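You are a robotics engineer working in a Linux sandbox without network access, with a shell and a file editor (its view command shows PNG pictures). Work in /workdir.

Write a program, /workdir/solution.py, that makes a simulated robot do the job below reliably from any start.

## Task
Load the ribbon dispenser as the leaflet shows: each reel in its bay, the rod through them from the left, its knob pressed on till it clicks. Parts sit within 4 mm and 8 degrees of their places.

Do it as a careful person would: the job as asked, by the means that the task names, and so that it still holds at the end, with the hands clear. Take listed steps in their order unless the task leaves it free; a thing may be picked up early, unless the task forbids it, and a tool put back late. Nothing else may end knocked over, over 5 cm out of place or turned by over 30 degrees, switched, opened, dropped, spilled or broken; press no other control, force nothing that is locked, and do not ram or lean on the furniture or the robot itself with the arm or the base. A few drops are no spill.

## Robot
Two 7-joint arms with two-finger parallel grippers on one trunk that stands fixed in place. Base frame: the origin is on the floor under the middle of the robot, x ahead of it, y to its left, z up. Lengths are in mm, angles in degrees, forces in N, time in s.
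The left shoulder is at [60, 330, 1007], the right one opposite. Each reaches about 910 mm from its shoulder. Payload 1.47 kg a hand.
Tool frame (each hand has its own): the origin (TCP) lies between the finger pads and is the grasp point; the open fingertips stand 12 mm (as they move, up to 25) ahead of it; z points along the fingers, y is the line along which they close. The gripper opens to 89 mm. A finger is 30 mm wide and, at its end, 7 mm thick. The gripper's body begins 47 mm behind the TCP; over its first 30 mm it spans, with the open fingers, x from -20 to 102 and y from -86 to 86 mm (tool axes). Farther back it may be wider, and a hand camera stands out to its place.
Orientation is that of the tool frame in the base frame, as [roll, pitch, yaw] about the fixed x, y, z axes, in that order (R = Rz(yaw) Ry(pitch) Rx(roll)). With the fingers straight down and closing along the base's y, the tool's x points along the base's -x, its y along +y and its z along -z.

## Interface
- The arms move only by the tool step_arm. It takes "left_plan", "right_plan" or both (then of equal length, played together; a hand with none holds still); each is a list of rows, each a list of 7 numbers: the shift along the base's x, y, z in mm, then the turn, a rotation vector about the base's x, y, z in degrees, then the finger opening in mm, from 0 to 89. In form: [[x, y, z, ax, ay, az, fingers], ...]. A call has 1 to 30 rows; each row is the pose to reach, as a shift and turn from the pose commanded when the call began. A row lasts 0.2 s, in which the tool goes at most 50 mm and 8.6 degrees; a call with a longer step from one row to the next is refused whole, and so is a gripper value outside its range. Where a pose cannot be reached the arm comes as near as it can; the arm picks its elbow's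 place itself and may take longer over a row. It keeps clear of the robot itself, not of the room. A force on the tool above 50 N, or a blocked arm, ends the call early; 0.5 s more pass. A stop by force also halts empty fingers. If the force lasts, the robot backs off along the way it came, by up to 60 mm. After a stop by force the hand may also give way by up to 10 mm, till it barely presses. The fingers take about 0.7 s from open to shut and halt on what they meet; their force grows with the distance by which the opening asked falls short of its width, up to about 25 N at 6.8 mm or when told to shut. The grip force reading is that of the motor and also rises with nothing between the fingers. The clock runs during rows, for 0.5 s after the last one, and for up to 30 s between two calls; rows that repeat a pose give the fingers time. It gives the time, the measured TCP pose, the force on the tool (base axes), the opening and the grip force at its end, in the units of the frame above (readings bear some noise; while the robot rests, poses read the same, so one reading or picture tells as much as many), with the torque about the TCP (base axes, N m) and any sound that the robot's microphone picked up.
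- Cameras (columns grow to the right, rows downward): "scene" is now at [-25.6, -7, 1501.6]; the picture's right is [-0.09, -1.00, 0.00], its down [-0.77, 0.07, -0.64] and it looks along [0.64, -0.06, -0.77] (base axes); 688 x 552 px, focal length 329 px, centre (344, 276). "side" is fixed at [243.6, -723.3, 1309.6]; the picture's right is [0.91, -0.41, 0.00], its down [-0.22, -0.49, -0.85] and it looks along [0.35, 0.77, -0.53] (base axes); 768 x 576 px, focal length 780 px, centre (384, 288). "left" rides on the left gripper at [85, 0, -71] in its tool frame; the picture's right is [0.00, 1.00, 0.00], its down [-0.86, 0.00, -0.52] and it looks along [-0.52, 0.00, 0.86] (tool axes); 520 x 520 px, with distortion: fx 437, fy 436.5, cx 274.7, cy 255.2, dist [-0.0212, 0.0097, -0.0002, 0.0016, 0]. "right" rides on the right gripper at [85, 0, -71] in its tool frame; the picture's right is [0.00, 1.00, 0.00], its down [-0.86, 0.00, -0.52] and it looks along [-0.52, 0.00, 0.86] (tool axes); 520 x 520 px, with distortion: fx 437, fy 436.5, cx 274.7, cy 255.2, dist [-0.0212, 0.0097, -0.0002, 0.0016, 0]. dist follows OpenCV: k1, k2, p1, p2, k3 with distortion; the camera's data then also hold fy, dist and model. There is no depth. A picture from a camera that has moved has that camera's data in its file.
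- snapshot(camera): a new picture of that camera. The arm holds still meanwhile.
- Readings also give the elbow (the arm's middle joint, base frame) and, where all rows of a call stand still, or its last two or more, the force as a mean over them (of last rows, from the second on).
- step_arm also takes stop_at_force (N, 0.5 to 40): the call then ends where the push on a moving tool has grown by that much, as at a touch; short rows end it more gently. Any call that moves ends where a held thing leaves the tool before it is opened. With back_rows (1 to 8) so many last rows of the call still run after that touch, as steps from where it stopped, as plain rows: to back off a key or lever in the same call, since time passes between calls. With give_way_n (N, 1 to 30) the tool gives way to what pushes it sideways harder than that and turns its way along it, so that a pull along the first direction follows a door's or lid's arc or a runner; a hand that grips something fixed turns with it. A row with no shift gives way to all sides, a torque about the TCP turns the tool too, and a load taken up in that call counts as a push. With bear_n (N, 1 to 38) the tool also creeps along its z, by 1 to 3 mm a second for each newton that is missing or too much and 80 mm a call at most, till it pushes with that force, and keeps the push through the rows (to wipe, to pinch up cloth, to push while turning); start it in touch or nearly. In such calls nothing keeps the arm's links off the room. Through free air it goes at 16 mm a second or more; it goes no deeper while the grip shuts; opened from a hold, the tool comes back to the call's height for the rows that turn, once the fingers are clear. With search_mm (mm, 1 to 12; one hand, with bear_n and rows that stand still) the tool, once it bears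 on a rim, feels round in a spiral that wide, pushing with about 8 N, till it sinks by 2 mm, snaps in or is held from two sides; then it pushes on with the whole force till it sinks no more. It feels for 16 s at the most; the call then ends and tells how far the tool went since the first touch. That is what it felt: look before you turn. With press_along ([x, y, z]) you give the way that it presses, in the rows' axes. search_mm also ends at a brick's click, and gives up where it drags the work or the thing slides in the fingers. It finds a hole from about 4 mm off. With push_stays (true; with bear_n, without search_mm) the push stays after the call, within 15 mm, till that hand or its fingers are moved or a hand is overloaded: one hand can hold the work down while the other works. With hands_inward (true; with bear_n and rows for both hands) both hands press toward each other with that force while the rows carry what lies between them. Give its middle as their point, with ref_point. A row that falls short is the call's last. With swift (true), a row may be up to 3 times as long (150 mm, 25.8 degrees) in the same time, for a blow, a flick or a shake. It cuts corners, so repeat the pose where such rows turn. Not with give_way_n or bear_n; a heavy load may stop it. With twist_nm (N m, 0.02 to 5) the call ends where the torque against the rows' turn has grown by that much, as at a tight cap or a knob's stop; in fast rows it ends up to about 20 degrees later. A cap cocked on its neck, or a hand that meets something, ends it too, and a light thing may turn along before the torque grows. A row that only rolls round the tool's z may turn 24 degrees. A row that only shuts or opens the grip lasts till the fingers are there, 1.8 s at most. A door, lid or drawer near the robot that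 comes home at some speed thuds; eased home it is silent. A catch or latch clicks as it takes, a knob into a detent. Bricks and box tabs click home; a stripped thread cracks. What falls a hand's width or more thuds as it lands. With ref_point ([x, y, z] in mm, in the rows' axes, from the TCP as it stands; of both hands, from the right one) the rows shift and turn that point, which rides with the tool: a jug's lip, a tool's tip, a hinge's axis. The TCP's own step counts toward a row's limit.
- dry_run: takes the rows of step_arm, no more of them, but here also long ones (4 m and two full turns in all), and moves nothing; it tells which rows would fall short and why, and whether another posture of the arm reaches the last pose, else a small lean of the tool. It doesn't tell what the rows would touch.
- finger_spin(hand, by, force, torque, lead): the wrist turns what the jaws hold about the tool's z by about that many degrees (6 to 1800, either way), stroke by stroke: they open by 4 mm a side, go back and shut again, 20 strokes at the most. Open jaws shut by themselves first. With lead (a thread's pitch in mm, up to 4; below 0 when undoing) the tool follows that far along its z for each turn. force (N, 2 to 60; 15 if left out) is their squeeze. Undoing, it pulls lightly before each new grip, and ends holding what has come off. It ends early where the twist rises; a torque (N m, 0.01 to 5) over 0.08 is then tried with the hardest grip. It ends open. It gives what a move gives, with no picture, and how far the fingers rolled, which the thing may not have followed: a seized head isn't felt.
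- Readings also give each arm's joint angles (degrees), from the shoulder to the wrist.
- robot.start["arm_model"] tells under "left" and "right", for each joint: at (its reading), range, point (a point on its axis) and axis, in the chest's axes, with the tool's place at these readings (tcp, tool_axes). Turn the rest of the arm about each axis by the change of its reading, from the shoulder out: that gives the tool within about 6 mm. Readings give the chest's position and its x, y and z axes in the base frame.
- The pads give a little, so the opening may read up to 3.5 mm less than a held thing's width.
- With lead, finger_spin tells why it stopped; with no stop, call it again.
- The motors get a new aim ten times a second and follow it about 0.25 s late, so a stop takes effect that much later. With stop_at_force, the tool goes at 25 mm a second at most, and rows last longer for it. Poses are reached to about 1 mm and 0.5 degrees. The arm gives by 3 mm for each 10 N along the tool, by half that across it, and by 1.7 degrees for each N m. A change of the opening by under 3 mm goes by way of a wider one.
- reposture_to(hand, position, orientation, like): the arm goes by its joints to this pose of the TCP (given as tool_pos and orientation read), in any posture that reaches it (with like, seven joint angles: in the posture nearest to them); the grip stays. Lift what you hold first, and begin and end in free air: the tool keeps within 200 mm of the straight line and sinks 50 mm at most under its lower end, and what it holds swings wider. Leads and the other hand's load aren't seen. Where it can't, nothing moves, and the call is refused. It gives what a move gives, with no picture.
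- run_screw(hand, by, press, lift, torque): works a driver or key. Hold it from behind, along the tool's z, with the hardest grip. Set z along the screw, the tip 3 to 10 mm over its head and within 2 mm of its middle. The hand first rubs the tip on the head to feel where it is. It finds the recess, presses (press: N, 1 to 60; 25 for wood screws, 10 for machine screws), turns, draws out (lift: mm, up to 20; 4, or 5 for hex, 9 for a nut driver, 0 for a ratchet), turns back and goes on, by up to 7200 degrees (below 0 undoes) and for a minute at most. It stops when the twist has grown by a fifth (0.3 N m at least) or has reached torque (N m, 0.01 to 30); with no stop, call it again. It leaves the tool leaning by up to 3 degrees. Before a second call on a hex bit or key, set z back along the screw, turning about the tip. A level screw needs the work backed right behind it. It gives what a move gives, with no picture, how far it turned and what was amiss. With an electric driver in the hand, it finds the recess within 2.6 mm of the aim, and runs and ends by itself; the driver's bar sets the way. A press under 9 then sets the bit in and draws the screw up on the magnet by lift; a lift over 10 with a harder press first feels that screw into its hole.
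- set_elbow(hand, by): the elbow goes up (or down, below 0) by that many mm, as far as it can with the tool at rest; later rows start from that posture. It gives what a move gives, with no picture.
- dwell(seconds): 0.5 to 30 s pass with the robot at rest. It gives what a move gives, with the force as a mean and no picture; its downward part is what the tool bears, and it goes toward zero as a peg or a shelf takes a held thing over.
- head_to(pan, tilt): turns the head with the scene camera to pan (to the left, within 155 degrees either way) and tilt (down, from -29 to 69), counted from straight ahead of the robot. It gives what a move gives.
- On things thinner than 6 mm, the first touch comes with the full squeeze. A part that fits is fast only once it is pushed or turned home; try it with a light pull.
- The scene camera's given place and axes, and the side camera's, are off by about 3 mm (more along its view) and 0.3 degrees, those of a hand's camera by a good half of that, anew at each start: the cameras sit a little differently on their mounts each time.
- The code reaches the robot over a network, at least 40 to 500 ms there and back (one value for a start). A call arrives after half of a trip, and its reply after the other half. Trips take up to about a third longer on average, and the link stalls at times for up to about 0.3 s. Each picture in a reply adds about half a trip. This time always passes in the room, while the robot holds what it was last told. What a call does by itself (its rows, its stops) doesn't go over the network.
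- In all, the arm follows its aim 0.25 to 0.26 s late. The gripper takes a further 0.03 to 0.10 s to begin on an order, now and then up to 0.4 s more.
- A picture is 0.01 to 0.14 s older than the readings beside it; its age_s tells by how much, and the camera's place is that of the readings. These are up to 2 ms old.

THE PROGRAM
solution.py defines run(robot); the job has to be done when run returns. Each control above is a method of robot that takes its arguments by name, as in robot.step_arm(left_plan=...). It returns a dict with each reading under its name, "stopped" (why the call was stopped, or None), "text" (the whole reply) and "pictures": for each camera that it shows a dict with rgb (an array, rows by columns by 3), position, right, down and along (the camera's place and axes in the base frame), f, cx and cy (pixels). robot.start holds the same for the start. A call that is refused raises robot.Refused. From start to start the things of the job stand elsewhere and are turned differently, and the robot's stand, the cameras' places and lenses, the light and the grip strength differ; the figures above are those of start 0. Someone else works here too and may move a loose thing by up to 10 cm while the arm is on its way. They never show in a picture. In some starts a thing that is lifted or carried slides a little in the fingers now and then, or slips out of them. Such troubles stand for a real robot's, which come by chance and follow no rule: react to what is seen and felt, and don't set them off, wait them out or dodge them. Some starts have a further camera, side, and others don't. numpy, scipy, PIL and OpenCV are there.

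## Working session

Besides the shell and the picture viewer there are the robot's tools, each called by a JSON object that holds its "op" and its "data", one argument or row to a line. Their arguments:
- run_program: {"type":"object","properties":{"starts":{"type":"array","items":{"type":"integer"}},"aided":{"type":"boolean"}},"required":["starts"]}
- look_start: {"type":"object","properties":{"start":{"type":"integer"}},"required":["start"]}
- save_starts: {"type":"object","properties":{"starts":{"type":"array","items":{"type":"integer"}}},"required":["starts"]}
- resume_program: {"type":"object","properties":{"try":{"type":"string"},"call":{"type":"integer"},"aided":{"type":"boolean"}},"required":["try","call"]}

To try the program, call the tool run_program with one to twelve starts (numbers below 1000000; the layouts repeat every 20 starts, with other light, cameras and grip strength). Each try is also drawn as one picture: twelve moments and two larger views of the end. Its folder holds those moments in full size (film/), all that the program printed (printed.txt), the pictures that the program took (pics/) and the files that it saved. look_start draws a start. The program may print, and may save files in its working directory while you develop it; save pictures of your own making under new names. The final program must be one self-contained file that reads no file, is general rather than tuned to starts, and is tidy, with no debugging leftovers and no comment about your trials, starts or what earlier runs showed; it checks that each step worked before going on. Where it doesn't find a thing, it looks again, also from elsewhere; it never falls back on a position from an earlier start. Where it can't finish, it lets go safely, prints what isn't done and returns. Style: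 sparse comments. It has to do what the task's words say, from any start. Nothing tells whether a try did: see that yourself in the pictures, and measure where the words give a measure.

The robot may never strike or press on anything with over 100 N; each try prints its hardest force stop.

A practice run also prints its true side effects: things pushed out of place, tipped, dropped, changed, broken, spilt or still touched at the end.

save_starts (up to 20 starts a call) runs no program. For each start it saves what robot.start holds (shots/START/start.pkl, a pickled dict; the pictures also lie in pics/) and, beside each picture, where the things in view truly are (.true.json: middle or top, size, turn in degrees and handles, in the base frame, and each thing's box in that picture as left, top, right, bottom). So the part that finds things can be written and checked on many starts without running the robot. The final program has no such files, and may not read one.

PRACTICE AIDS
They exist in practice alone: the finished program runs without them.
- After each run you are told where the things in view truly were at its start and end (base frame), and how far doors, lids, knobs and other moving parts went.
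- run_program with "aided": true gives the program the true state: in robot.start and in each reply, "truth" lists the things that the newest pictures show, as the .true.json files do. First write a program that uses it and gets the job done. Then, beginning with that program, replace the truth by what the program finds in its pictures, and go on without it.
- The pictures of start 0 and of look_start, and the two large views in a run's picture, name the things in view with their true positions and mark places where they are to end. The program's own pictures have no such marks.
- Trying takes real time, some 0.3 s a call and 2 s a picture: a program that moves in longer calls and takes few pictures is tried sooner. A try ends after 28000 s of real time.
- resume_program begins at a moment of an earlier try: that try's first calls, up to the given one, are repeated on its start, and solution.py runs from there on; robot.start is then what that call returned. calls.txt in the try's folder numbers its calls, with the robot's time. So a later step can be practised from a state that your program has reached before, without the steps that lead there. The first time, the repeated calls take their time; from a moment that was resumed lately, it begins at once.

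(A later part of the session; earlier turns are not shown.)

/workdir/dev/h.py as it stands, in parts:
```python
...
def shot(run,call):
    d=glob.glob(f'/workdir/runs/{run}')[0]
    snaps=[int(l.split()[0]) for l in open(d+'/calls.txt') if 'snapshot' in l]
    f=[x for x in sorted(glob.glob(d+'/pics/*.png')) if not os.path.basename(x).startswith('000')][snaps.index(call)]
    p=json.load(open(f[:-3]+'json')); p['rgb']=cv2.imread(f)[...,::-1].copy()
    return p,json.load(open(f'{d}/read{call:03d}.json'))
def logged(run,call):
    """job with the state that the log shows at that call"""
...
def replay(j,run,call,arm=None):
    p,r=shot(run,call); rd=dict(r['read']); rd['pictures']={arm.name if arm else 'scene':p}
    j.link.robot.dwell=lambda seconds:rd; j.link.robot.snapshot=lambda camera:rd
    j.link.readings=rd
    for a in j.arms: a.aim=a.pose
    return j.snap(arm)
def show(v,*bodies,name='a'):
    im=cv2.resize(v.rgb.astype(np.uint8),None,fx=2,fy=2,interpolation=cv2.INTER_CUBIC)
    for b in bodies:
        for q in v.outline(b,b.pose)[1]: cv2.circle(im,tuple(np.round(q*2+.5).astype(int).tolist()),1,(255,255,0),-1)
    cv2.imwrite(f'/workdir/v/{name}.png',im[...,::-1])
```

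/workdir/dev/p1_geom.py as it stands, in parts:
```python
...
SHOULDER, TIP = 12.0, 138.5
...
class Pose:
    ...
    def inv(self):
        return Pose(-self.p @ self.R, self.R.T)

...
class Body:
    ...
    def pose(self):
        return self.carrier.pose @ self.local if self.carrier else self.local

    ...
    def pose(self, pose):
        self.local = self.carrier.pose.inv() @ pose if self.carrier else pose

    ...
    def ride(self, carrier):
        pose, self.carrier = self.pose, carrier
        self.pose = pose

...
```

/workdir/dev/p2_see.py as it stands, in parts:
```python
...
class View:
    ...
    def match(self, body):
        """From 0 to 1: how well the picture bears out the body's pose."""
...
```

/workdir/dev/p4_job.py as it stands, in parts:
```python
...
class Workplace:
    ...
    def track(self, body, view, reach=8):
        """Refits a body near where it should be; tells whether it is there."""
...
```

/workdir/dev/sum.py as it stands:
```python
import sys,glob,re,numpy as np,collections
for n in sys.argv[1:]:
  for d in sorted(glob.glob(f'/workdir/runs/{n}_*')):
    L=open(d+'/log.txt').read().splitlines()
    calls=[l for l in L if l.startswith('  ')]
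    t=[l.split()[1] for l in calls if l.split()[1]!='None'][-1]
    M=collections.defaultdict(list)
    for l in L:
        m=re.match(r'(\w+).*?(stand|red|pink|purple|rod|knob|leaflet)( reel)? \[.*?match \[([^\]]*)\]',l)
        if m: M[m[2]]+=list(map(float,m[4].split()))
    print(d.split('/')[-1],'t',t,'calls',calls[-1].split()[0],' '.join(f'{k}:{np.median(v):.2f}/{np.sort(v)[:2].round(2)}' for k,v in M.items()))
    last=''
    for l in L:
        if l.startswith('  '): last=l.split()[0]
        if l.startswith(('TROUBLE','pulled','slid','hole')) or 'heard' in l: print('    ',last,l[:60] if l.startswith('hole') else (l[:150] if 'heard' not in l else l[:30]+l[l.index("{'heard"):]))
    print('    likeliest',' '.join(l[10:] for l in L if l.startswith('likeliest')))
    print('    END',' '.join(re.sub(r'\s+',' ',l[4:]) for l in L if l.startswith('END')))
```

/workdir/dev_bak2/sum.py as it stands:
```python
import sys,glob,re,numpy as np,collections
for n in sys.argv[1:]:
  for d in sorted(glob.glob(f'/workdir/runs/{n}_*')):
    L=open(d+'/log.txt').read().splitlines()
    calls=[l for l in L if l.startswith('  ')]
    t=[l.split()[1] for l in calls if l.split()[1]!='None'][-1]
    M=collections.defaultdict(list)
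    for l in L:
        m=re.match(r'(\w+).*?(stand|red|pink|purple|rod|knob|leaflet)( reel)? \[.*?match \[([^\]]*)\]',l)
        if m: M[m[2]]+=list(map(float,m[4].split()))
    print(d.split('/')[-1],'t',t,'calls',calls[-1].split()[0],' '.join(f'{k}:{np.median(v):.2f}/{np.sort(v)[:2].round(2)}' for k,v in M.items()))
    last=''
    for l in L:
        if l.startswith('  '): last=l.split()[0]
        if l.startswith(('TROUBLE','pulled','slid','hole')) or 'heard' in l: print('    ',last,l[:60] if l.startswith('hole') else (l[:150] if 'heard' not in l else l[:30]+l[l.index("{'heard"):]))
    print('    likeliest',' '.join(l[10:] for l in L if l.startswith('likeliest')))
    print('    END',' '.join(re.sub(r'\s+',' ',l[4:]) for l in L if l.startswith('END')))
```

{"op": "run_program", "data": {
  "starts": [2,3,4,6,7,8,10,11,13,14,15,16],
  "aided": true
}}

```text
start 2: the program ran to its end; ended at 640 s after 288 calls; force stops 0; side effects: none; picture: runs/013_start2/film.png
truly, at the start (base frame, mm): ribbon dispenser stand middle [617.0, 5.0, 774.0], turned -74.0 degrees; satin ribbon reel middle [596.0, -266.0, 777.0], turned 157.0 degrees; satin ribbon reel middle [533.0, -239.0, 777.0], turned 157.0 degrees; satin ribbon reel middle [648.0, -289.0, 777.0], turned 157.0 degrees; dispenser rod middle [555.0, 210.0, 766.0], turned -67.0 degrees; rod knob middle [600.0, 156.0, 764.0], turned 78.0 degrees; rod rest middle [582.0, 201.0, 753.0], turned -100.0 degrees; letter peg middle [475.0, 480.0, 767.0], turned -90.0 degrees; letter peg middle [420.0, 480.0, 767.0], turned -90.0 degrees; letter peg middle [530.0, 480.0, 767.0], turned -90.0 degrees; letter rack middle [475.0, 480.0, 750.0], turned -90.0 degrees
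truly, at the end (base frame, mm): ribbon dispenser stand middle [617.0, 7.0, 774.0], turned -74.0 degrees; satin ribbon reel middle [608.0, 39.0, 789.0], turned 16.0 degrees; satin ribbon reel middle [616.0, 10.0, 789.0], turned 16.0 degrees; satin ribbon reel middle [625.0, -24.0, 789.0], turned 16.0 degrees; dispenser rod middle [616.0, 9.0, 791.0], turned 16.0 degrees; rod knob middle [636.0, -59.0, 791.0], turned 16.0 degrees; letter peg middle [420.0, 480.0, 767.0], turned -90.0 degrees; letter peg middle [475.0, 480.0, 767.0], turned -90.0 degrees; letter rack middle [475.0, 480.0, 750.0], turned -90.0 degrees; letter peg middle [530.0, 480.0, 767.0], turned -90.0 degrees; peg holder middle [475.0, 665.0, 758.0], turned -90.0 degrees; spool cradle middle [585.0, -261.0, 752.0], turned -24.0 degrees; stamp handle middle [575.0, 665.0, 790.0], turned -90.0 degrees; handle rest middle [575.0, 665.0, 749.0], turned -90.0 degrees; rod rest middle [582.0, 201.0, 753.0], turned -100.0 degrees
The dispenser is loaded.

start 3: the program ran to its end; ended at 643 s after 304 calls; force stops 0; side effects: none; picture: runs/013_start3/film.png
truly, at the start (base frame, mm): ribbon dispenser stand middle [702.0, 37.0, 774.0], turned 73.0 degrees; satin ribbon reel middle [679.0, -148.0, 777.0], turned -180.0 degrees; satin ribbon reel middle [610.0, -148.0, 777.0], turned -180.0 degrees; satin ribbon reel middle [736.0, -148.0, 777.0], turned -180.0 degrees; dispenser rod middle [667.0, 273.0, 766.0], turned -35.0 degrees; rod knob middle [734.0, 252.0, 764.0], turned 110.0 degrees; letter peg middle [520.0, 530.0, 767.0], turned -90.0 degrees; letter peg middle [575.0, 530.0, 767.0], turned -90.0 degrees; peg holder middle [575.0, 715.0, 758.0], turned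 -90.0 degrees; letter rack middle [575.0, 530.0, 750.0], turned -90.0 degrees; spool cradle middle [667.0, -148.0, 752.0], turned 0.0 degrees; letter peg middle [630.0, 530.0, 767.0], turned -90.0 degrees; letter peg middle [520.0, 900.0, 767.0], turned -90.0 degrees; stamp handle middle [675.0, 715.0, 790.0], turned -90.0 degrees; letter peg middle [575.0, 900.0, 767.0], turned -90.0 degrees; handle rest middle [675.0, 715.0, 749.0], turned -90.0 degrees
truly, at the end (base frame, mm): ribbon dispenser stand middle [642.0, 1.0, 774.0], turned -90.0 degrees; satin ribbon reel middle [642.0, 35.0, 789.0], turned 0.0 degrees; satin ribbon reel middle [642.0, 5.0, 789.0], turned 0.0 degrees; satin ribbon reel middle [643.0, -30.0, 789.0], turned 0.0 degrees; dispenser rod middle [643.0, 4.0, 791.0], turned 0.0 degrees; rod knob middle [643.0, -67.0, 791.0], turned -180.0 degrees; letter peg middle [520.0, 530.0, 767.0], turned -90.0 degrees; letter peg middle [575.0, 530.0, 767.0], turned -90.0 degrees; letter rack middle [575.0, 530.0, 750.0], turned -90.0 degrees; letter peg middle [630.0, 530.0, 767.0], turned -90.0 degrees
The dispenser is loaded.

start 4: the program ran to its end; ended at 1885 s after 697 calls; force stops 0; side effects: dispenser rod on the floor; picture: runs/013_start4/film.png
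truly, at the start (base frame, mm): ribbon dispenser stand middle [637.0, -80.0, 774.0], turned -31.0 degrees; satin ribbon reel middle [632.0, -266.0, 777.0], turned 176.0 degrees; satin ribbon reel middle [563.0, -261.0, 777.0], turned 176.0 degrees; satin ribbon reel middle [689.0, -269.0, 777.0], turned 176.0 degrees; dispenser rod middle [622.0, 261.0, 766.0], turned -67.0 degrees; rod knob middle [668.0, 208.0, 764.0], turned 77.0 degrees; rod rest middle [649.0, 253.0, 753.0], turned -100.0 degrees; letter peg middle [470.0, 480.0, 767.0], turned -90.0 degrees; letter peg middle [525.0, 480.0, 767.0], turned -90.0 degrees
truly, at the end (base frame, mm): ribbon dispenser stand middle [616.0, -9.0, 774.0], turned -89.0 degrees; satin ribbon reel middle [616.0, 26.0, 788.0], turned 1.0 degrees; satin ribbon reel middle [616.0, -4.0, 788.0], turned -179.0 degrees; satin ribbon reel middle [617.0, -39.0, 788.0], turned -179.0 degrees; dispenser rod middle [542.0, 0.0, 8.0], turned -102.0 degrees; rod knob middle [668.0, 208.0, 764.0], turned 172.0 degrees; letter peg middle [470.0, 480.0, 767.0], turned -90.0 degrees; letter peg middle [525.0, 480.0, 767.0], turned -90.0 degrees; letter rack middle [525.0, 480.0, 750.0], turned -90.0 degrees; letter peg middle [580.0, 480.0, 767.0], turned -90.0 degrees; peg holder middle [525.0, 665.0, 758.0], turned -90.0 degrees; spool cradle middle [620.0, -264.0, 752.0], turned -4.0 degrees; stamp handle middle [625.0, 665.0, 790.0], turned -90.0 degrees
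While loading the red reel: the red reel slipped out of the fingers.
While loading the red reel: the fingers met something at the red reel.
While loading the red reel: the red reel slipped out of the fingers.
While threading the rod: the rod met something on its way in.
While threading the rod: the rod met something on its way in.
While threading the rod: the stand is not where it was.
While threading the rod: the rod slipped out of the fingers.
While threading the rod: the rod was not found.
While threading the rod: no hand can grip the rod.
While threading the rod: the rod was not found.
While threading the rod: the rod was not found.
Stopped, since the rod was not found. Not done: threading the rod, pressing the knob on

start 6: the program ran to its end; ended at 677 s after 319 calls; force stops 0; side effects: none; picture: runs/013_start6/film.png
truly, at the start (base frame, mm): ribbon dispenser stand middle [639.0, -53.0, 774.0], turned 54.0 degrees; satin ribbon reel middle [636.0, -210.0, 777.0], turned -169.0 degrees; satin ribbon reel middle [569.0, -224.0, 777.0], turned -169.0 degrees; satin ribbon reel middle [692.0, -199.0, 777.0], turned -169.0 degrees; dispenser rod middle [601.0, 211.0, 766.0], turned -73.0 degrees; rod knob middle [641.0, 153.0, 764.0], turned 72.0 degrees; rod rest middle [627.0, 200.0, 753.0], turned -106.0 degrees; letter peg middle [470.0, 430.0, 767.0], turned -90.0 degrees; letter peg middle [525.0, 430.0, 767.0], turned -90.0 degrees; letter rack middle [525.0, 430.0, 750.0], turned -90.0 degrees; letter peg middle [580.0, 430.0, 767.0], turned -90.0 degrees
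truly, at the end (base frame, mm): ribbon dispenser stand middle [603.0, -26.0, 774.0], turned -90.0 degrees; satin ribbon reel middle [603.0, 9.0, 789.0], turned 180.0 degrees; satin ribbon reel middle [603.0, -22.0, 789.0], turned 180.0 degrees; satin ribbon reel middle [603.0, -56.0, 789.0], turned 180.0 degrees; dispenser rod middle [603.0, -21.0, 791.0], turned 180.0 degrees; rod knob middle [602.0, -92.0, 791.0], turned 180.0 degrees; letter peg middle [470.0, 430.0, 767.0], turned -90.0 degrees; letter peg middle [525.0, 430.0, 767.0], turned -90.0 degrees; letter rack middle [525.0, 430.0, 750.0], turned -90.0 degrees; letter peg middle [580.0, 430.0, 767.0], turned -90.0 degrees; peg holder middle [525.0, 615.0, 758.0], turned -90.0 degrees; stamp handle middle [625.0, 615.0, 790.0], turned -90.0 degrees; handle rest middle [625.0, 615.0, 749.0], turned -90.0 degrees; spool cradle middle [625.0, -212.0, 752.0], turned 11.0 degrees
While pressing the knob on: the knob is not where it was.
The dispenser is loaded.

start 7: the program ran to its end; ended at 585 s after 309 calls; force stops 0; side effects: none; picture: runs/013_start7/film.png
truly, at the start (base frame, mm): ribbon dispenser stand middle [550.0, -21.0, 774.0], turned -172.0 degrees; satin ribbon reel middle [550.0, -319.0, 777.0], turned -179.0 degrees; satin ribbon reel middle [481.0, -321.0, 777.0], turned -179.0 degrees; satin ribbon reel middle [607.0, -318.0, 777.0], turned -179.0 degrees; dispenser rod middle [488.0, 196.0, 766.0], turned -73.0 degrees; rod knob middle [528.0, 138.0, 764.0], turned 71.0 degrees; rod rest middle [514.0, 184.0, 753.0], turned -106.0 degrees; spool cradle middle [538.0, -320.0, 752.0], turned 1.0 degrees; letter peg middle [425.0, 430.0, 767.0], turned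 -90.0 degrees; letter peg middle [480.0, 430.0, 767.0], turned -90.0 degrees; letter peg middle [370.0, 430.0, 767.0], turned -90.0 degrees; letter rack middle [425.0, 430.0, 750.0], turned -90.0 degrees; leaflet middle [744.0, -95.0, 873.0], turned -90.0 degrees
truly, at the end (base frame, mm): ribbon dispenser stand middle [541.0, -55.0, 774.0], turned -90.0 degrees; satin ribbon reel middle [541.0, -20.0, 789.0], turned 0.0 degrees; satin ribbon reel middle [541.0, -51.0, 789.0], turned 0.0 degrees; satin ribbon reel middle [541.0, -85.0, 789.0], turned 0.0 degrees; dispenser rod middle [542.0, -51.0, 791.0], turned 0.0 degrees; rod knob middle [541.0, -122.0, 791.0], turned 0.0 degrees; letter peg middle [370.0, 430.0, 767.0], turned -90.0 degrees; letter peg middle [425.0, 430.0, 767.0], turned -90.0 degrees; letter rack middle [425.0, 430.0, 750.0], turned -90.0 degrees; letter peg middle [480.0, 430.0, 767.0], turned -90.0 degrees; peg holder middle [425.0, 615.0, 758.0], turned -90.0 degrees; stamp handle middle [525.0, 615.0, 790.0], turned -90.0 degrees; spool cradle middle [538.0, -320.0, 752.0], turned 2.0 degrees; handle rest middle [525.0, 615.0, 749.0], turned -90.0 degrees; rod rest middle [514.0, 185.0, 753.0], turned -106.0 degrees
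While loading the red reel: the red reel slipped out of the fingers.
The dispenser is loaded.

start 8: the program ran to its end; ended at 708 s after 337 calls; force stops 0; side effects: none; picture: runs/013_start8/film.png
truly, at the start (base frame, mm): ribbon dispenser stand middle [612.0, -64.0, 774.0], turned 166.0 degrees; satin ribbon reel middle [697.0, -242.0, 777.0], turned 174.0 degrees; satin ribbon reel middle [628.0, -235.0, 777.0], turned 174.0 degrees; satin ribbon reel middle [754.0, -248.0, 777.0], turned 174.0 degrees; dispenser rod middle [602.0, 211.0, 766.0], turned -70.0 degrees; rod knob middle [645.0, 156.0, 764.0], turned 75.0 degrees; rod rest middle [628.0, 202.0, 753.0], turned -102.0 degrees; letter peg middle [470.0, 480.0, 767.0], turned -90.0 degrees; letter peg middle [525.0, 480.0, 767.0], turned -90.0 degrees; letter rack middle [525.0, 480.0, 750.0], turned -90.0 degrees; letter peg middle [580.0, 480.0, 767.0], turned -90.0 degrees
truly, at the end (base frame, mm): ribbon dispenser stand middle [611.0, -17.0, 774.0], turned -91.0 degrees; satin ribbon reel middle [611.0, 19.0, 789.0], turned -1.0 degrees; satin ribbon reel middle [611.0, -12.0, 789.0], turned -1.0 degrees; satin ribbon reel middle [610.0, -46.0, 789.0], turned -1.0 degrees; dispenser rod middle [611.0, -12.0, 791.0], turned -1.0 degrees; rod knob middle [610.0, -83.0, 791.0], turned 179.0 degrees; letter peg middle [470.0, 480.0, 767.0], turned -90.0 degrees; letter peg middle [525.0, 480.0, 767.0], turned -90.0 degrees; letter rack middle [525.0, 480.0, 750.0], turned -90.0 degrees; letter peg middle [580.0, 480.0, 767.0], turned -90.0 degrees; peg holder middle [525.0, 665.0, 758.0], turned -90.0 degrees; stamp handle middle [625.0, 665.0, 790.0],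 turned -90.0 degrees
While threading the rod: the rod slipped out of the fingers.
The dispenser is loaded.

start 10: the program ran to its end; ended at 688 s after 332 calls; force stops 0; side effects: none; picture: runs/013_start10/film.png
truly, at the start (base frame, mm): ribbon dispenser stand middle [695.0, -80.0, 774.0], turned 13.0 degrees; satin ribbon reel middle [699.0, -277.0, 777.0], turned -172.0 degrees; satin ribbon reel middle [631.0, -287.0, 777.0], turned -172.0 degrees; satin ribbon reel middle [756.0, -270.0, 777.0], turned -172.0 degrees; dispenser rod middle [663.0, 158.0, 766.0], turned -47.0 degrees; rod knob middle [724.0, 124.0, 764.0], turned 98.0 degrees; letter peg middle [520.0, 480.0, 767.0], turned -90.0 degrees; letter peg middle [575.0, 480.0, 767.0], turned -90.0 degrees; peg holder middle [575.0, 665.0, 758.0], turned -90.0 degrees; letter rack middle [575.0, 480.0, 750.0], turned -90.0 degrees; letter peg middle [630.0, 480.0, 767.0], turned -90.0 degrees; stamp handle middle [675.0, 665.0, 790.0], turned -90.0 degrees; letter peg middle [520.0, 850.0, 767.0], turned -90.0 degrees
truly, at the end (base frame, mm): ribbon dispenser stand middle [628.0, -39.0, 774.0], turned -90.0 degrees; satin ribbon reel middle [628.0, -6.0, 789.0], turned 0.0 degrees; satin ribbon reel middle [628.0, -36.0, 789.0], turned 0.0 degrees; satin ribbon reel middle [628.0, -71.0, 789.0], turned 0.0 degrees; dispenser rod middle [628.0, -36.0, 791.0], turned 0.0 degrees; rod knob middle [629.0, -108.0, 791.0], turned 0.0 degrees; letter peg middle [520.0, 480.0, 767.0], turned -90.0 degrees; letter peg middle [575.0, 480.0, 767.0], turned -90.0 degrees; letter rack middle [575.0, 480.0, 750.0], turned -90.0 degrees; letter peg middle [630.0, 480.0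, 767.0], turned -90.0 degrees; peg holder middle [575.0, 665.0, 758.0], turned -90.0 degrees
The dispenser is loaded.

start 11: the program ran to its end; ended at 632 s after 294 calls; force stops 0; side effects: none; picture: runs/013_start11/film.png
truly, at the start (base frame, mm): ribbon dispenser stand middle [575.0, -163.0, 774.0], turned -32.0 degrees; satin ribbon reel middle [585.0, -344.0, 777.0], turned 175.0 degrees; satin ribbon reel middle [516.0, -338.0, 777.0], turned 175.0 degrees; satin ribbon reel middle [642.0, -349.0, 777.0], turned 175.0 degrees; dispenser rod middle [558.0, 178.0, 766.0], turned -56.0 degrees; rod knob middle [613.0, 134.0, 764.0], turned 89.0 degrees; rod rest middle [586.0, 175.0, 753.0], turned -89.0 degrees
truly, at the end (base frame, mm): ribbon dispenser stand middle [578.0, -60.0, 774.0], turned -90.0 degrees; satin ribbon reel middle [578.0, -25.0, 789.0], turned 0.0 degrees; satin ribbon reel middle [578.0, -56.0, 789.0], turned 0.0 degrees; satin ribbon reel middle [578.0, -90.0, 789.0], turned 0.0 degrees; dispenser rod middle [578.0, -56.0, 791.0], turned 0.0 degrees; rod knob middle [578.0, -127.0, 791.0], turned 2.0 degrees; letter peg middle [420.0, 430.0, 767.0], turned -90.0 degrees; letter peg middle [475.0, 430.0, 767.0], turned -90.0 degrees; letter rack middle [475.0, 430.0, 750.0], turned -90.0 degrees; letter peg middle [530.0, 430.0, 767.0], turned -90.0 degrees; peg holder middle [475.0, 615.0, 758.0], turned -90.0 degrees; spool cradle middle [573.0, -343.0, 752.0], turned -5.0 degrees; stamp handle middle [575.0, 615.0, 790.0], turned -90.0 degrees; handle rest middle [575.0, 615.0, 749.0], turned -90.0 degrees; rod rest middle [586.0, 175.0, 753.0], turned -89.0 degrees
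The dispenser is loaded.

start 13: the program ran to its end; ended at 624 s after 309 calls; force stops 0; side effects: none; picture: runs/013_start13/film.png
truly, at the start (base frame, mm): ribbon dispenser stand middle [621.0, -88.0, 774.0], turned -155.0 degrees; satin ribbon reel middle [645.0, -273.0, 777.0], turned -173.0 degrees; satin ribbon reel middle [577.0, -282.0, 777.0], turned -173.0 degrees; satin ribbon reel middle [702.0, -266.0, 777.0], turned -173.0 degrees; dispenser rod middle [603.0, 193.0, 766.0], turned -66.0 degrees; rod knob middle [650.0, 140.0, 764.0], turned 79.0 degrees; peg holder middle [525.0, 665.0, 758.0], turned -90.0 degrees; stamp handle middle [625.0, 665.0, 790.0], turned -90.0 degrees; letter peg middle [470.0, 480.0, 767.0], turned -90.0 degrees; letter peg middle [525.0, 480.0, 767.0], turned -90.0 degrees; handle rest middle [625.0, 665.0, 749.0], turned -90.0 degrees; letter rack middle [525.0, 480.0, 750.0], turned -90.0 degrees; letter peg middle [580.0, 480.0, 767.0], turned -90.0 degrees; letter peg middle [470.0, 850.0, 767.0], turned -90.0 degrees; letter peg middle [525.0, 850.0, 767.0], turned -90.0 degrees; letter rack middle [525.0, 850.0, 750.0], turned -90.0 degrees
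truly, at the end (base frame, mm): ribbon dispenser stand middle [631.0, -30.0, 774.0], turned -91.0 degrees; satin ribbon reel middle [632.0, 5.0, 789.0], turned -1.0 degrees; satin ribbon reel middle [631.0, -26.0, 789.0], turned -1.0 degrees; satin ribbon reel middle [631.0, -60.0, 789.0], turned -1.0 degrees; dispenser rod middle [632.0, -25.0, 791.0], turned -1.0 degrees; rod knob middle [631.0, -97.0, 791.0], turned 179.0 degrees; letter peg middle [470.0, 480.0, 767.0], turned -90.0 degrees; letter peg middle [525.0, 480.0, 767.0], turned -90.0 degrees; letter rack middle [525.0, 480.0, 750.0], turned -90.0 degrees; letter peg middle [580.0, 480.0, 767.0], turned -90.0 degrees; peg holder middle [525.0, 665.0, 758.0], turned -90.0 degrees; spool cradle middle [634.0, -275.0, 752.0], turned 7.0 degrees; stamp handle middle [625.0, 665.0, 790.0], turned -90.0 degrees
While setting the stand: the stand is not where it was.
While setting the stand: the stand slipped out of the fingers.
The dispenser is loaded.

start 14: the program ran to its end; ended at 735 s after 334 calls; force stops 0; side effects: none; picture: runs/013_start14/film.png
truly, at the start (base frame, mm): ribbon dispenser stand middle [600.0, -90.0, 774.0], turned 111.0 degrees; satin ribbon reel middle [628.0, -339.0, 777.0], turned -173.0 degrees; satin ribbon reel middle [560.0, -348.0, 777.0], turned -173.0 degrees; satin ribbon reel middle [685.0, -332.0, 777.0], turned -173.0 degrees; dispenser rod middle [613.0, 206.0, 766.0], turned -73.0 degrees; rod knob middle [653.0, 149.0, 764.0], turned 72.0 degrees; rod rest middle [639.0, 195.0, 753.0], turned -105.0 degrees
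truly, at the end (base frame, mm): ribbon dispenser stand middle [602.0, -35.0, 774.0], turned -89.0 degrees; satin ribbon reel middle [601.0, 0.0, 789.0], turned 1.0 degrees; satin ribbon reel middle [602.0, -31.0, 789.0], turned 1.0 degrees; satin ribbon reel middle [602.0, -65.0, 789.0], turned -179.0 degrees; dispenser rod middle [602.0, -31.0, 791.0], turned 1.0 degrees; rod knob middle [603.0, -102.0, 791.0], turned 1.0 degrees; letter peg middle [470.0, 430.0, 767.0], turned -90.0 degrees; letter peg middle [525.0, 430.0, 767.0], turned -90.0 degrees; letter rack middle [525.0, 430.0, 750.0], turned -90.0 degrees; letter peg middle [580.0, 430.0, 767.0], turned -90.0 degrees; peg holder middle [525.0, 615.0, 758.0], turned -90.0 degrees; spool cradle middle [616.0, -340.0, 752.0], turned 7.0 degrees; stamp handle middle [625.0, 615.0, 790.0], turned -90.0 degrees; handle rest middle [625.0, 615.0, 749.0], turned -90.0 degrees
While loading the purple reel: the purple reel slipped out of the fingers.
The dispenser is loaded.

start 15: the program ran to its end; ended at 609 s after 301 calls; force stops 0; side effects: none; picture: runs/013_start15/film.png
truly, at the start (base frame, mm): ribbon dispenser stand middle [592.0, -157.0, 774.0], turned 121.0 degrees; satin ribbon reel middle [598.0, -328.0, 777.0], turned -169.0 degrees; satin ribbon reel middle [530.0, -342.0, 777.0], turned -169.0 degrees; satin ribbon reel middle [654.0, -317.0, 777.0], turned -169.0 degrees; dispenser rod middle [534.0, 192.0, 766.0], turned -74.0 degrees; rod knob middle [572.0, 134.0, 764.0], turned 70.0 degrees; rod rest middle [559.0, 180.0, 753.0], turned -107.0 degrees; spool cradle middle [586.0, -330.0, 752.0], turned 11.0 degrees; leaflet middle [794.0, -95.0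, 873.0], turned -90.0 degrees; letter peg middle [475.0, 430.0, 767.0], turned -90.0 degrees
truly, at the end (base frame, mm): ribbon dispenser stand middle [578.0, -59.0, 774.0], turned -90.0 degrees; satin ribbon reel middle [578.0, -24.0, 789.0], turned -180.0 degrees; satin ribbon reel middle [578.0, -55.0, 789.0], turned 0.0 degrees; satin ribbon reel middle [578.0, -89.0, 789.0], turned 0.0 degrees; dispenser rod middle [578.0, -54.0, 791.0], turned -180.0 degrees; rod knob middle [578.0, -125.0, 791.0], turned -180.0 degrees; letter peg middle [420.0, 430.0, 767.0], turned -90.0 degrees; letter peg middle [475.0, 430.0, 767.0], turned -90.0 degrees; letter rack middle [475.0, 430.0, 750.0], turned -90.0 degrees; letter peg middle [530.0, 430.0, 767.0], turned -90.0 degrees; peg holder middle [475.0, 615.0, 758.0], turned -90.0 degrees; stamp handle middle [575.0, 615.0, 790.0], turned -90.0 degrees; spool cradle middle [586.0, -331.0, 752.0], turned 11.0 degrees; handle rest middle [575.0, 615.0, 749.0], turned -90.0 degrees; rod rest middle [559.0, 180.0, 753.0], turned -107.0 degrees
While setting the stand: the stand is not where it was.
While threading the rod: the rod slipped out of the fingers.
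The dispenser is loaded.

start 16: the program ran to its end; ended at 609 s after 302 calls; force stops 0; side effects: none; picture: runs/013_start16/film.png
truly, at the start (base frame, mm): ribbon dispenser stand middle [677.0, -28.0, 774.0], turned -53.0 degrees; satin ribbon reel middle [684.0, -276.0, 777.0], turned -158.0 degrees; satin ribbon reel middle [620.0, -301.0, 777.0], turned -158.0 degrees; satin ribbon reel middle [737.0, -255.0, 777.0], turned -158.0 degrees; dispenser rod middle [658.0, 244.0, 766.0], turned -61.0 degrees; rod knob middle [709.0, 196.0, 764.0], turned 84.0 degrees; peg holder middle [575.0, 665.0, 758.0], turned -90.0 degrees; letter peg middle [520.0, 850.0, 767.0], turned -90.0 degrees; letter peg middle [520.0, 480.0, 767.0], turned -90.0 degrees; stamp handle middle [675.0, 665.0, 790.0], turned -90.0 degrees; letter peg middle [575.0, 850.0, 767.0], turned -90.0 degrees; letter peg middle [575.0, 480.0, 767.0], turned -90.0 degrees; letter rack middle [575.0, 850.0, 750.0], turned -90.0 degrees; handle rest middle [675.0, 665.0, 749.0], turned -90.0 degrees; letter rack middle [575.0, 480.0, 750.0], turned -90.0 degrees; letter peg middle [630.0, 850.0, 767.0], turned -90.0 degrees
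truly, at the end (base frame, mm): ribbon dispenser stand middle [634.0, -1.0, 774.0], turned -90.0 degrees; satin ribbon reel middle [634.0, 33.0, 789.0], turned 180.0 degrees; satin ribbon reel middle [634.0, 3.0, 789.0], turned 180.0 degrees; satin ribbon reel middle [634.0, -32.0, 789.0], turned 180.0 degrees; dispenser rod middle [634.0, 2.0, 791.0], turned 180.0 degrees; rod knob middle [633.0, -69.0, 791.0], turned 0.0 degrees; letter peg middle [520.0, 480.0, 767.0], turned -90.0 degrees; letter peg middle [575.0, 480.0, 767.0], turned -90.0 degrees; letter rack middle [575.0, 480.0, 750.0], turned -90.0 degrees; letter peg middle [630.0, 480.0, 767.0], turned -90.0 degrees; peg holder middle [575.0, 665.0, 758.0], turned -90.0 degrees
The dispenser is loaded.
```

```bash
cd /workdir; python dev/sum.py 013 | grep -v "likeliest\|hole" | cut -c1-200; awk '/^verify.*purple/{f=1} f{print}' runs/013_start4/log.txt | grep -v "^track\|snapshot" | cut -c1-190 | awk '/^rod rod/{g=1} g{print; n++} n>22{exit}'
```

```text
013_start10 t 687.8 calls 332 leaflet:0.71/[0.71] stand:0.56/[0.2  0.36] red:0.64/[0.61 0.62] pink:0.69/[0.63 0.65] purple:0.69/[0.59 0.66] rod:0.69/[0.57 0.59] knob:0.64/[0.57 0.58]
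     319   319 660.6 right n3 [-0.  2. {'heard': 'snap'}
     323 pulled [68.56 -0.2  52.72] True
    END red reel [-35.16 -0.2 49.52] pink reel [-3.66 -0.11 48.98] purple reel [30.21 -0.01 49.01] rod [-66.3 -0.01 52.03] knob [69.75 0.82 50.32]
013_start11 t 631.4 calls 294 leaflet:0.66/[0.66] stand:0.51/[0.17 0.41] red:0.60/[0.56 0.59] pink:0.63/[0.51 0.56] purple:0.61/[0.55 0.6 ] rod:0.67/[0.46 0.57] knob:0.65/[0.53 0.53]
     272   272 576.0 right n3 [ 0.  2. {'heard': 'snap'}
     276 pulled [67.31  0.14 50.91] True
    END red reel [-34.65 -0.25 48.64] pink reel [-2.63 -0.02 48.37] purple reel [31.28 0.08 48.32] rod [-67.19 0.05 51.26] knob [66.92 0.37 51.58]
013_start13 t 623.5 calls 309 leaflet:0.81/[0.81] stand:0.52/[0.05 0.06] red:0.63/[0.61 0.61] pink:0.66/[0.58 0.63] purple:0.66/[0.57 0.59] rod:0.68/[0.59 0.59] knob:0.64/[0.44 0.48]
     24 TROUBLE the stand is not where it was
     44 TROUBLE the stand slipped out of the fingers
     296   296 597.1 right n3 [ 0.  2. {'heard': 'snap'}
     300 pulled [66.85  0.05 52.16] True
    END red reel [-35.3 -0.28 49.14] pink reel [-4.4 0.18 48.87] purple reel [29.92 -0.25 49.13] rod [-65.01 -0.48 52.26] knob [68.81 1.1 49.68]
013_start14 t 734.4 calls 334 leaflet:0.66/[0.66] stand:0.52/[0.2  0.29] red:0.64/[0.57 0.62] pink:0.67/[0.55 0.6 ] purple:0.65/[0.05 0.58] rod:0.63/[0.49 0.54] knob:0.67/[0.47 0.49]
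     136 TROUBLE the purple reel slipped out of the fingers
     318   318 698.2 right n3 [-0.  2. {'heard': 'snap'}
     322 pulled [68.82 -0.19 52.04] True
    END red reel [-35.03 -0.05 49.4 ] pink reel [-3.84 -0.09 49.21] purple reel [31.55 -0.05 48.98] rod [-66.77 0.21 51.26] knob [70.57 -1.07 49.41]
013_start15 t 609.2 calls 301 leaflet:0.70/[0.7] stand:0.55/[0.13 0.17] red:0.65/[0.59 0.61] pink:0.70/[0.6 0.6] purple:0.69/[0.63 0.63] rod:0.71/[0.33 0.51] knob:0.67/[0.52 0.57]
     24 TROUBLE the stand is not where it was
     189 TROUBLE the rod slipped out of the fingers
     288   288 583.7 right n3 [-0.  2. {'heard': 'snap'}
     292 pulled [66.29 -0.21 52.21] True
    END red reel [-34.95 -0.35 49.8 ] pink reel [-4. -0.17 49.5 ] purple reel [30.23 -0.25 49.56] rod [-64.55 -0.72 52.17] knob [68.67 1.11 49.89]
013_start16 t 608.7 calls 302 leaflet:0.73/[0.73] stand:0.50/[0.18 0.4 ] red:0.61/[0.46 0.5 ] pink:0.62/[0.52 0.55] purple:0.62/[0.56 0.58] rod:0.62/[0.52 0.52] knob:0.65/[0.45 0.49]
     280   280 557.7 right n3 [ 0.  2. {'heard': 'snap'}
     284 pulled [68.71 -0.23 52.02] True
    END red reel [-35.35 -0.32 48.91] pink reel [-3.83 -0.35 49. ] purple reel [30.33 -0.02 48.75] rod [-66.12 -0.43 51.56] knob [68.89 -0.13 52.02]
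013_start2 t 640.0 calls 288 leaflet:0.78/[0.78] stand:0.51/[0.21 0.38] red:0.61/[0.56 0.59] pink:0.64/[0.57 0.57] purple:0.64/[0.57 0.62] rod:0.62/[0.46 0.46] knob:0.65/[0.45 0.49]
     272   272 602.0 right n3 [-0.5  1.{'heard': 'snap'}
     276 pulled [67.14  0.66 51.8 ] True
    END red reel [-35.16 -0.11 49.35] pink reel [-4.24 -0.26 49.07] purple reel [30.25 -0.16 48.94] rod [-66.07 0.63 49.78] knob [69.43 -0.11 50.72]
013_start3 t 642.7 calls 304 leaflet:0.69/[0.69] stand:0.51/[0.22 0.4 ] red:0.60/[0.52 0.58] pink:0.65/[0.56 0.56] purple:0.64/[0.57 0.61] rod:0.66/[0.49 0.49] knob:0.66/[0.47 0.5 ]
     291   291 615.2 right n3 [ 0.  2. {'heard': 'snap'}
     295 pulled [68.02  1.22 52.77] True
    END red reel [-35.16 -0.42 49.61] pink reel [-4.17 0.12 48.89] purple reel [31.37 -0.01 49.26] rod [-66.84 -0.08 51.08] knob [68.24 0.18 51.63]
013_start4 t 1885.1 calls 697 leaflet:0.76/[0.76] stand:0.56/[0.15 0.32] red:0.67/[0.07 0.08] pink:0.73/[0.59 0.59] purple:0.70/[0.61 0.63] rod:0.41/[0. 0.]
     66 TROUBLE the red reel slipped out of the fingers
     90 TROUBLE the fingers met something at the red reel
     116 TROUBLE the red reel slipped out of the fingers
     291 TROUBLE the rod met something on its way in
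     364 TROUBLE the rod met something on its way in
     423 TROUBLE the stand is not where it was
     462   462 1003.8 left n3 [ 0.  0. {'heard': 'thud'}
     462 TROUBLE the rod slipped out of the fingers
     522 TROUBLE the rod was not found
     563 TROUBLE no hand can grip the rod
     628 TROUBLE the rod was not found
     695 TROUBLE the rod was not found
    END red reel [-34.21 -0.46 49.64] pink reel [-4.22 -0.26 48.9 ] purple reel [31.01 -0.29 48.9 ]
013_start6 t 677.3 calls 319 leaflet:0.80/[0.8] stand:0.49/[0.2  0.29] red:0.59/[0.53 0.56] pink:0.62/[0.58 0.58] purple:0.62/[0.52 0.56] rod:0.67/[0.55 0.55] knob:0.60/[0.03 0.38]
     257 TROUBLE the knob is not where it was
     306   306 649.4 right n3 [ 0.  2. {'heard': 'snap'}
     310 pulled [64.98  0.33 52.19] True
    END red reel [-35.25 0.19 49.04] pink reel [-4.29 0.05 48.71] purple reel [31.4 -0.08 48.68] rod [-66.87 0.32 51.4 ] knob [69.18 0.97 48.9 ]
013_start7 t 585.3 calls 309 leaflet:0.67/[0.67] stand:0.53/[0.19 0.32] red:0.63/[0.05 0.51] pink:0.64/[0.36 0.54] purple:0.64/[0.55 0.57] rod:0.70/[0.51 0.51] knob:0.69/[0.61 0.63]
     67 TROUBLE the red reel slipped out of the fingers
     293   293 552.2 right n3 [ 0.  2. {'heard': 'snap'}
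     297 pulled [66.41  0.26 52.63] True
    END red reel [-34.76 -0.11 49.27] pink reel [-3.92 0.4 48.65] purple reel [30.08 0.01 48.98] rod [-65.18 -0.72 52.76] knob [70.3 -0.66 49.69]
013_start8 t 707.9 calls 337 leaflet:0.68/[0.68] stand:0.51/[0.16 0.43] red:0.63/[0.55 0.59] pink:0.66/[0.58 0.6 ] purple:0.64/[0.56 0.56] rod:0.67/[0.08 0.57] knob:0.65/[0.35 0.4 ]
     185 TROUBLE the rod slipped out of the fingers
     324   324 679.6 right n3 [ 0.  2. {'heard': 'snap'}
     328 pulled [67.42 -0.87 52.13] True
    END red reel [-34.91 -0.32 49.88] pink reel [-3.67 -0.23 49.51] purple reel [30.74 0.02 49.35] rod [-66.6 0.34 51.35] knob [69.44 1.19 49.33]
rod rod [616.55 205.63 792.06] yaw -90.02 pitch -1.60 match [0.66 0.53] ('local', array([10.29, -0.09, 16.54]), array([57.29, -0.38,  0.5 ])) ([616.0, 143.0, 790.0], 110.0, 91)
  273 628.2 left n3 [  0.4 -10.7  -0.9  -1.6   0.1   0.1   0. ]  -> [617.6, 205.7, 807.7] F [0.23, -0.12, -0.78] gap 22.1 J [  6 103 -75]  
  274 629.2 left n2 [-0.1 -0.8  0.2 -0.1 -0.3 -0.   0. ]  -> [617.8, 203.1, 807.7] F [-0.8, 0.5, -0.2] gap 22.1 J [  6 103 -75]  
  275 630.2 left n2 [-0.2  1.   0.2 -0.1  0.1 -0.   0. ]  -> [617.7, 204.5, 807.3] F [-0.4, 0.2, 0.3] gap 22.1 J [  6 103 -75]  
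  276 631.2 left n2 [-0.2  0.   0.5 -0.1  0.1 -0.   0. ]  -> [617.7, 204.2, 808.2] F [-0.4, 0.2, -0.9] gap 22.1 J [  6 103 -75]  
  277 633.5 left n9 [  0. -20.  -0.   0.   0.   0.   0.] 6 -> [616.8, 184.0, 808.1] F [0.4, 0.4, 0.8] gap 22.1 J [  7 102 -73]  
  280 636.1 left n2 [ 0.6  0.2 -0.1 -0.   0.1 -0.1  0. ]  -> [618.2, 184.2, 808.6] F [0.7, -0.4, 0.1] gap 22.1 J [  7 101 -74]  
  281 640.1 left n17 [ -0. -41.  -0.   0.   0.   0.   0.] 6 -> [618.5, 143.8, 807.3] F [0.7, 0.5, 1.1] gap 22.1 J [  8  98 -69]  
  284 642.7 left n2 [-0.7 -0.4  0.5  0.1 -0.2  0.2  0. ]  -> [617.6, 143.4, 807.1] F [0.1, -0.2, -0.2] gap 22.1 J [  8  99 -69]  
  285 643.6 left n2 [-0.   0.   0.6  0.1  0.1 -0.2  0. ]  -> [617.9, 142.9, 808.2] F [-0.2, -0.2, -1.0] gap 22.1 J [  8  98 -69]  
  286 647.5 left n16 [ -0. -40.  -0.   0.   0.   0.   0.] 6 -> [617.4, 102.8, 809.1] F [-0.5, 0.0, -1.4] gap 22.1 J [  8  94 -65]  
  289 650.0 left n2 [-0.2  0.6 -1.2 -0.1  0.1  0.1  0. ]  -> [617.8, 102.6, 808.2] F [0.2, 0.5, 1.2] gap 22.1 J [  8  94 -65]  
  290 651.0 left n2 [-0.4  0.7 -0.2  0.1 -0.1  0.2  0. ]  -> [617.5, 103.0, 808.0] F [1.5, -1.1, 1.5] gap 22.1 J [  8  95 -65]  
  291 653.3 left n7 [  0.1 -17.   -0.    0.    0.    0.    0. ] 6 -> [617.1, 91.2, 808.7] F [1.6, 0.1, 0.5] gap 22.1 J [  8  93 -63] stopped in row 7 (left hand): the force on the tool chang
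TROUBLE the rod met something on its way in
  293 655.6 left n3 [ 0.1  0.1 -0.1 -0.1 -0.  -0.1  0. ]  -> [617.2, 91.5, 808.6] F [0.4, 0.05, 2.78] gap 22.1 J [  8  93 -64]  
  294 656.8 right n3 [-0.6 -0.2  0.2  0.   0.   0.2 89. ]  -> [522.9, -71.2, 914.4] F [0.18, -0.12, 0.18] gap 88.8 J [ 44 134 121]  
  295 663.4 left n30 [-0.3 44.9 -0.1  0.   0.   0.   0. ] 4 -> [616.8, 136.7, 807.8] F [0.6, -0.2, 0.6] gap 22.1 J [  8  98 -68]  
  296 670.0 left n30 [-0.3 44.9 -0.1  0.   0.   0.   0. ] 4 -> [616.4, 183.2, 807.3] F [-0.1, 0.3, -0.7] gap 22.1 J [  8 102 -72]  
  297 674.0 left n17 [-0.2 25.4 -0.   0.   0.   0.   0. ] 4 -> [615.4, 208.0, 806.2] F [-0.2, -0.2, 0.4] gap 22.1 J [  7 104 -75]  
  298 675.1 left n3 [ 0.  0.  9.  0. -0.  0.  0.]  -> [615.7, 207.9, 815.3] F [0.04, -0.04, -0.44] gap 22.1 J [  8 104 -75]  
  299 676.3 left n3 [ 0.4 -0.7  1.1 -0.   0.   0.1  0. ]  -> [616.6, 207.3, 816.0] F [0.09, 0.0, -0.16] gap 22.1 J [  8 103 -75]  
  302 684.5 right n30 [-135.3 -281.6   90.5  -24.7  -21.8  149.5   89. ]  -> [386.9, -350.9, 1004.4] F [-0.9, 0.1, -0.2] gap 88.8 J [ 18 133 -35]  
```

```bash
cd /workdir; awk '{ if ($0 ~ /^  /) c=$1 } c>=270 && c<=292 && /^(track|likeliest|rod)/' runs/013_start4/log.txt | cut -c1-170;  awk '{ if ($0 ~ /^  /) c=$1 } c>=343 && c<=365' runs/013_start4/log.txt | grep -v "snapshot\| n2 "| cut -c1-170; echo;  awk '{ if ($0 ~ /^  /) c=$1 } (c>=412 && c<=424) || (c>=450 && c<=463)' runs/013_start4/log.txt | grep -v "snapshot\| n2 "| cut -c1-190; ls runs/013_start4 | grep -E "^o(27[0-9]|28[0-9]|42[0-3])"
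```

```text
track rod [616.54 206.27 791.48] yaw -90.01 pitch 0.07 match [0.69] ('local', array([ 9.66, -0.07, 17.14]), array([57.28, -0.39, -1.17])) ([616.0, 143.0, 790.0], 110.0, 9
track stand [617.52  -4.89 740.  ] yaw -89.99 pitch -0.00 match [0.57]  ([617.0, -6.0, 774.0], -90.0, 0)
likeliest [1.19 1.19 1.19 1.17 1.17 0.96 0.88]
rod rod [616.55 205.63 792.06] yaw -90.02 pitch -1.60 match [0.66 0.53] ('local', array([10.29, -0.09, 16.54]), array([57.29, -0.38,  0.5 ])) ([616.0, 143.0, 790.0], 110.
track stand [617.66  -5.01 740.  ] yaw -90.01 pitch -0.00 match [0.56]  ([617.0, -6.0, 774.0], -90.0, 0)
track stand [617.44  -4.98 740.  ] yaw -90.05 pitch -0.00 match [0.56]  ([617.0, -6.0, 774.0], -90.0, 0)
track stand [617.67  -4.77 740.  ] yaw -89.81 pitch -0.00 match [0.56]  ([617.0, -6.0, 774.0], -90.0, 0)
  343 770.1 left n3 [ -0.3 -12.1  -0.3   0.    0.1  -0.1   0. ]  -> [615.7, 203.0, 805.5] F [-0.05, -0.29, -0.42] gap 21.6 J [  3 104 -77]  
  351 779.4 left n9 [  0.1 -20.   -0.    0.    0.    0.    0. ] 6 -> [615.7, 183.5, 805.3] F [0.3, 0.9, -0.6] gap 21.6 J [  3 103 -75]  
track stand [616.99  -4.81 740.  ] yaw -89.71 pitch -0.00 match [0.56]  ([617.0, -5.0, 774.0], -89.0, 0)
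  355 785.9 left n17 [  0.2 -41.   -0.    0.    0.    0.    0. ] 6 -> [615.9, 140.7, 805.8] F [1.6, 1.2, -0.3] gap 21.6 J [  4  99 -70]  
track stand [616.92  -4.86 740.  ] yaw -89.70 pitch -0.00 match [0.56]  ([617.0, -5.0, 774.0], -89.0, 0)
  358 791.3 left n17 [  0.2 -40.   -0.    0.    0.    0.    0. ] 6 -> [615.9, 100.3, 806.4] F [0.6, 0.3, 0.7] gap 21.6 J [  5  95 -66]  
track stand [616.86  -4.67 740.  ] yaw -89.36 pitch -0.00 match [0.56]  ([617.0, -5.0, 774.0], -89.0, 0)
  364 797.5 left n7 [  0.2 -17.   -0.    0.    0.    0.    0. ] 6 -> [615.9, 95.2, 805.4] F [-0.8, -0.7, 2.7] gap 21.6 J [  4  94 -65] stopped in row 6 (left hand): the f
TROUBLE the rod met something on its way in

track rod [613.27 205.13 791.13] yaw -88.91 pitch 0.17 match [0.7] ('local', array([ 8.91, -0.07, 16.95]), array([57.28, -0.59, -0.97])) ([614.0, 142.0, 789.0], 176.0, 91)
track stand [616.24  -4.12 740.  ] yaw -88.94 pitch -0.00 match [0.57]  ([616.0, -5.0, 774.0], -89.0, 0)
likeliest [1.21 1.21 1.2  1.21 1.21 0.92 0.85]
rod rod [613.27 204.71 791.51] yaw -88.89 pitch -1.51 match [0.68 0.53] ('local', array([ 9.33, -0.07, 16.56]), array([57.29, -0.6 ,  0.71])) ([614.0, 142.0, 789.0], 176.0, 91)
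  416 912.6 left n3 [-0.5 -9.9 -0.7 -1.6  0.   0.1  0. ]  -> [613.1, 203.5, 806.5] F [-0.14, -0.16, -0.46] gap 21.5 J [  0 104 -78]  
  421 918.9 left n8 [  0.4 -20.   -0.    0.    0.    0.    0. ] 6 -> [613.2, 183.4, 809.3] F [0.6, -0.4, 0.4] gap 21.5 J [  0 103 -76]  
track stand [616.35  -8.05 740.  ] yaw -89.11 pitch -0.00 match [0.57]  ([616.0, -9.0, 774.0], -89.0, 0)
TROUBLE the stand is not where it was
  424 921.7 left n3 [ 0.5  0.6  0.3 -0.2  0.   0.1  0. ]  -> [613.3, 184.2, 808.8] F [0.28, 0.14, -0.13] gap 21.5 J [  0 103 -76]  
track rod [631.83 322.03 767.22] yaw -99.45 pitch -0.40 match [0.65]  ([622.0, 260.0, 766.0], 170.0, 90)
  451 988.4 left n8 [ 23.9  35.6 -39.2  -0.8   0.5  30.6  44. ]  -> [633.8, 330.7, 848.2] F [0.14, 0.2, -0.27] gap 43.4 J [  -7  101 -103]  
  452 989.8 left n4 [ -0.2   0.1 -15.6   0.    0.    0.   44. ] 6 -> [633.5, 331.3, 832.3] F [-0.3, -0.1, 0.4] gap 43.4 J [  -7  102 -103]  
track rod [632.39 322.23 767.63] yaw -99.55 pitch -0.60 match [0.59]  ([622.0, 260.0, 766.0], 170.0, 90)
pick rod [632.47 322.82 765.91] yaw -99.53 pitch -0.26 match [0.54 0.64]  ([622.0, 260.0, 766.0], 170.0, 90)
  455 992.7 left n3 [  0.4  -0.7 -17.3   0.1   0.    0.   44. ]  -> [632.8, 329.5, 813.3] F [0.3, -0.08, -0.25] gap 43.4 J [  -7  102 -102]  
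  456 994.9 left n8 [  0.9   0.7 -30.4   0.    0.    0.   44. ] 4 -> [635.1, 331.1, 783.8] F [-0.5, 0.0, -1.1] gap 43.4 J [  -6  102 -102]  
  458 997.4 left n3 [0. 0. 0. 0. 0. 0. 0.]  -> [633.8, 331.0, 782.3] F [-0.14, 0.03, -0.02] gap 21.4 J [  -6  103 -103]  
  459 998.6 left n3 [ 0.  0. 10.  0.  0.  0.  0.]  -> [634.9, 330.7, 792.7] F [0.31, -0.19, -0.65] gap 21.4 J [  -6  102 -103]  
  460 1000.0 left n4 [-0.9 -0.4 24.6  0.1 -0.   0.   0. ]  -> [634.2, 331.3, 818.2] F [-0.12, 0.31, -0.39] gap 21.4 J [  -6  102 -103]  
  461 1002.2 left n8 [ -21.  -118.9   10.    -0.3    0.    10.4    0. ]  -> [613.2, 210.6, 828.1] F [0.23, -0.24, 0.03] gap 0.0 J [ -6 104 -80]  
  462 1003.8 left n3 [ 0.  0.  0.  0.  0.  0. 41.]  -> [613.2, 210.4, 828.1] F [-0.08, -0.03, -0.04] gap 40.4 J [ -6 104 -80]  {'heard': 'thud'}
TROUBLE the rod slipped out of the fingers
  463 1005.0 left n3 [ 0.2 -0.7  0.1 -0.1 -0.   0.1 41. ]  -> [613.4, 209.1, 829.2] F [0.16, -0.21, 0.19] gap 40.4 J [ -6 104 -80]  
o272_088_track_rod.jpg
o272_089_track_stand.jpg
o272_090_rod_rod.jpg
o272_091_rod_rod.jpg
o279_092_track_stand.jpg
o283_093_track_stand.jpg
o288_094_track_stand.jpg
o423_134_track_stand.jpg
```

```bash
cd /workdir; cat > dev/t14.py <<'E'
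from h import *
np.set_printoptions(precision=2)
run='013_start4'; ims=[]
for c0,calls in ((272,(272,279,288)),(415,(415,423))):
    j=logged(run,c0); rod=j.rod; v=replay(j,run,c0,j.right); rod.ride(j.left)
    for c in calls:
        v=replay(j,run,c,j.right); j.track(j.stand,v); r=shot(run,c)[1]
        t=[t for t in r['truth'] if t['name']=='dispenser rod']
        b=rod.local; print(c,'assumed head',j.stand.pose.inv()@rod.pose.p,'tip',j.stand.pose.inv()@(rod.pose@(TIP*X)),'mid',rod.pose@(63.25*X),round(v.match(rod),2),[(x['centre'],x['tilt']) for x in t])
        show(v,rod,name='t'); im=cv2.imread('t.png'); ims.append(cv2.resize(im[260:760,:],None,fx=.65,fy=.65,interpolation=cv2.INTER_AREA))
        rod.local=b
ims.append(ims[0]*0)
cv2.imwrite('a.png',np.vstack([np.hstack(ims[i:i+2]) for i in (0,2,4)]))
E
python dev/t14.py; awk '{ if ($0 ~ /^  /) c=$1 } (c>=416 && c<=421)' runs/013_start4/log.txt | cut -c1-150
```

```text
272 assumed head [-209.97   -0.88   52.06] tip [-71.52  -1.11  48.19] mid [616.53 142.4  790.29] 0.5 [([616.0, 143.0, 790.0], 91)]
279 assumed head [-178.11   -0.45   51.64] tip [-39.61  -0.46  51.65] mid [617.11 110.52 791.65] 0.55 [([617.0, 111.0, 791.0], 90)]
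288 assumed head [-96.75   0.08  53.11] tip [41.75 -0.15 52.63] mid [617.65  29.17 792.89] 0.47 [([617.0, 29.0, 793.0], 89)]
415 assumed head [-208.39    0.73   51.51] tip [-69.94   0.85  47.86] mid [614.49 141.49 789.84] 0.48 [([614.0, 142.0, 789.0], 91)]
423 assumed head [-181.7    -0.16   52.64] tip [-43.21   0.16  53.81] mid [614.51 111.   793.17] 0.45 [([614.0, 111.0, 791.0], 90)]
  416 912.6 left n3 [-0.5 -9.9 -0.7 -1.6  0.   0.1  0. ]  -> [613.1, 203.5, 806.5] F [-0.14, -0.16, -0.46] gap 21.5 J [  0 104 -78]  
  417 913.5 left n2 [-0.5  0.6  1.  -0.1  0.1 -0.   0. ]  -> [612.8, 205.1, 807.8] F [-0.4, 0.2, -1.1] gap 21.5 J [  0 105 -78]  
  418 914.5 left n2 [-0.3 -0.5  0.1 -0.1  0.1 -0.   0. ]  -> [611.9, 204.9, 807.3] F [0.8, -0.8, -0.5] gap 21.5 J [  0 105 -78]  
  419 915.7 left n2 [ 0.4 -0.4  0.5 -0.1  0.1 -0.   0. ]  -> [612.4, 204.9, 808.1] F [0.1, -0.3, -0.1] gap 21.5 J [  0 105 -78]  
  420 916.7 left n2 [ 0.  -0.4 -0.1 -0.1 -0.  -0.   0. ]  -> [612.5, 204.8, 808.3] F [-0.2, 0.7, -0.5] gap 21.5 J [  0 105 -78]  
  421 918.9 left n8 [  0.4 -20.   -0.    0.    0.    0.    0. ] 6 -> [613.2, 183.4, 809.3] F [0.6, -0.4, 0.4] gap 21.5 J [  0 103 -76]  
```

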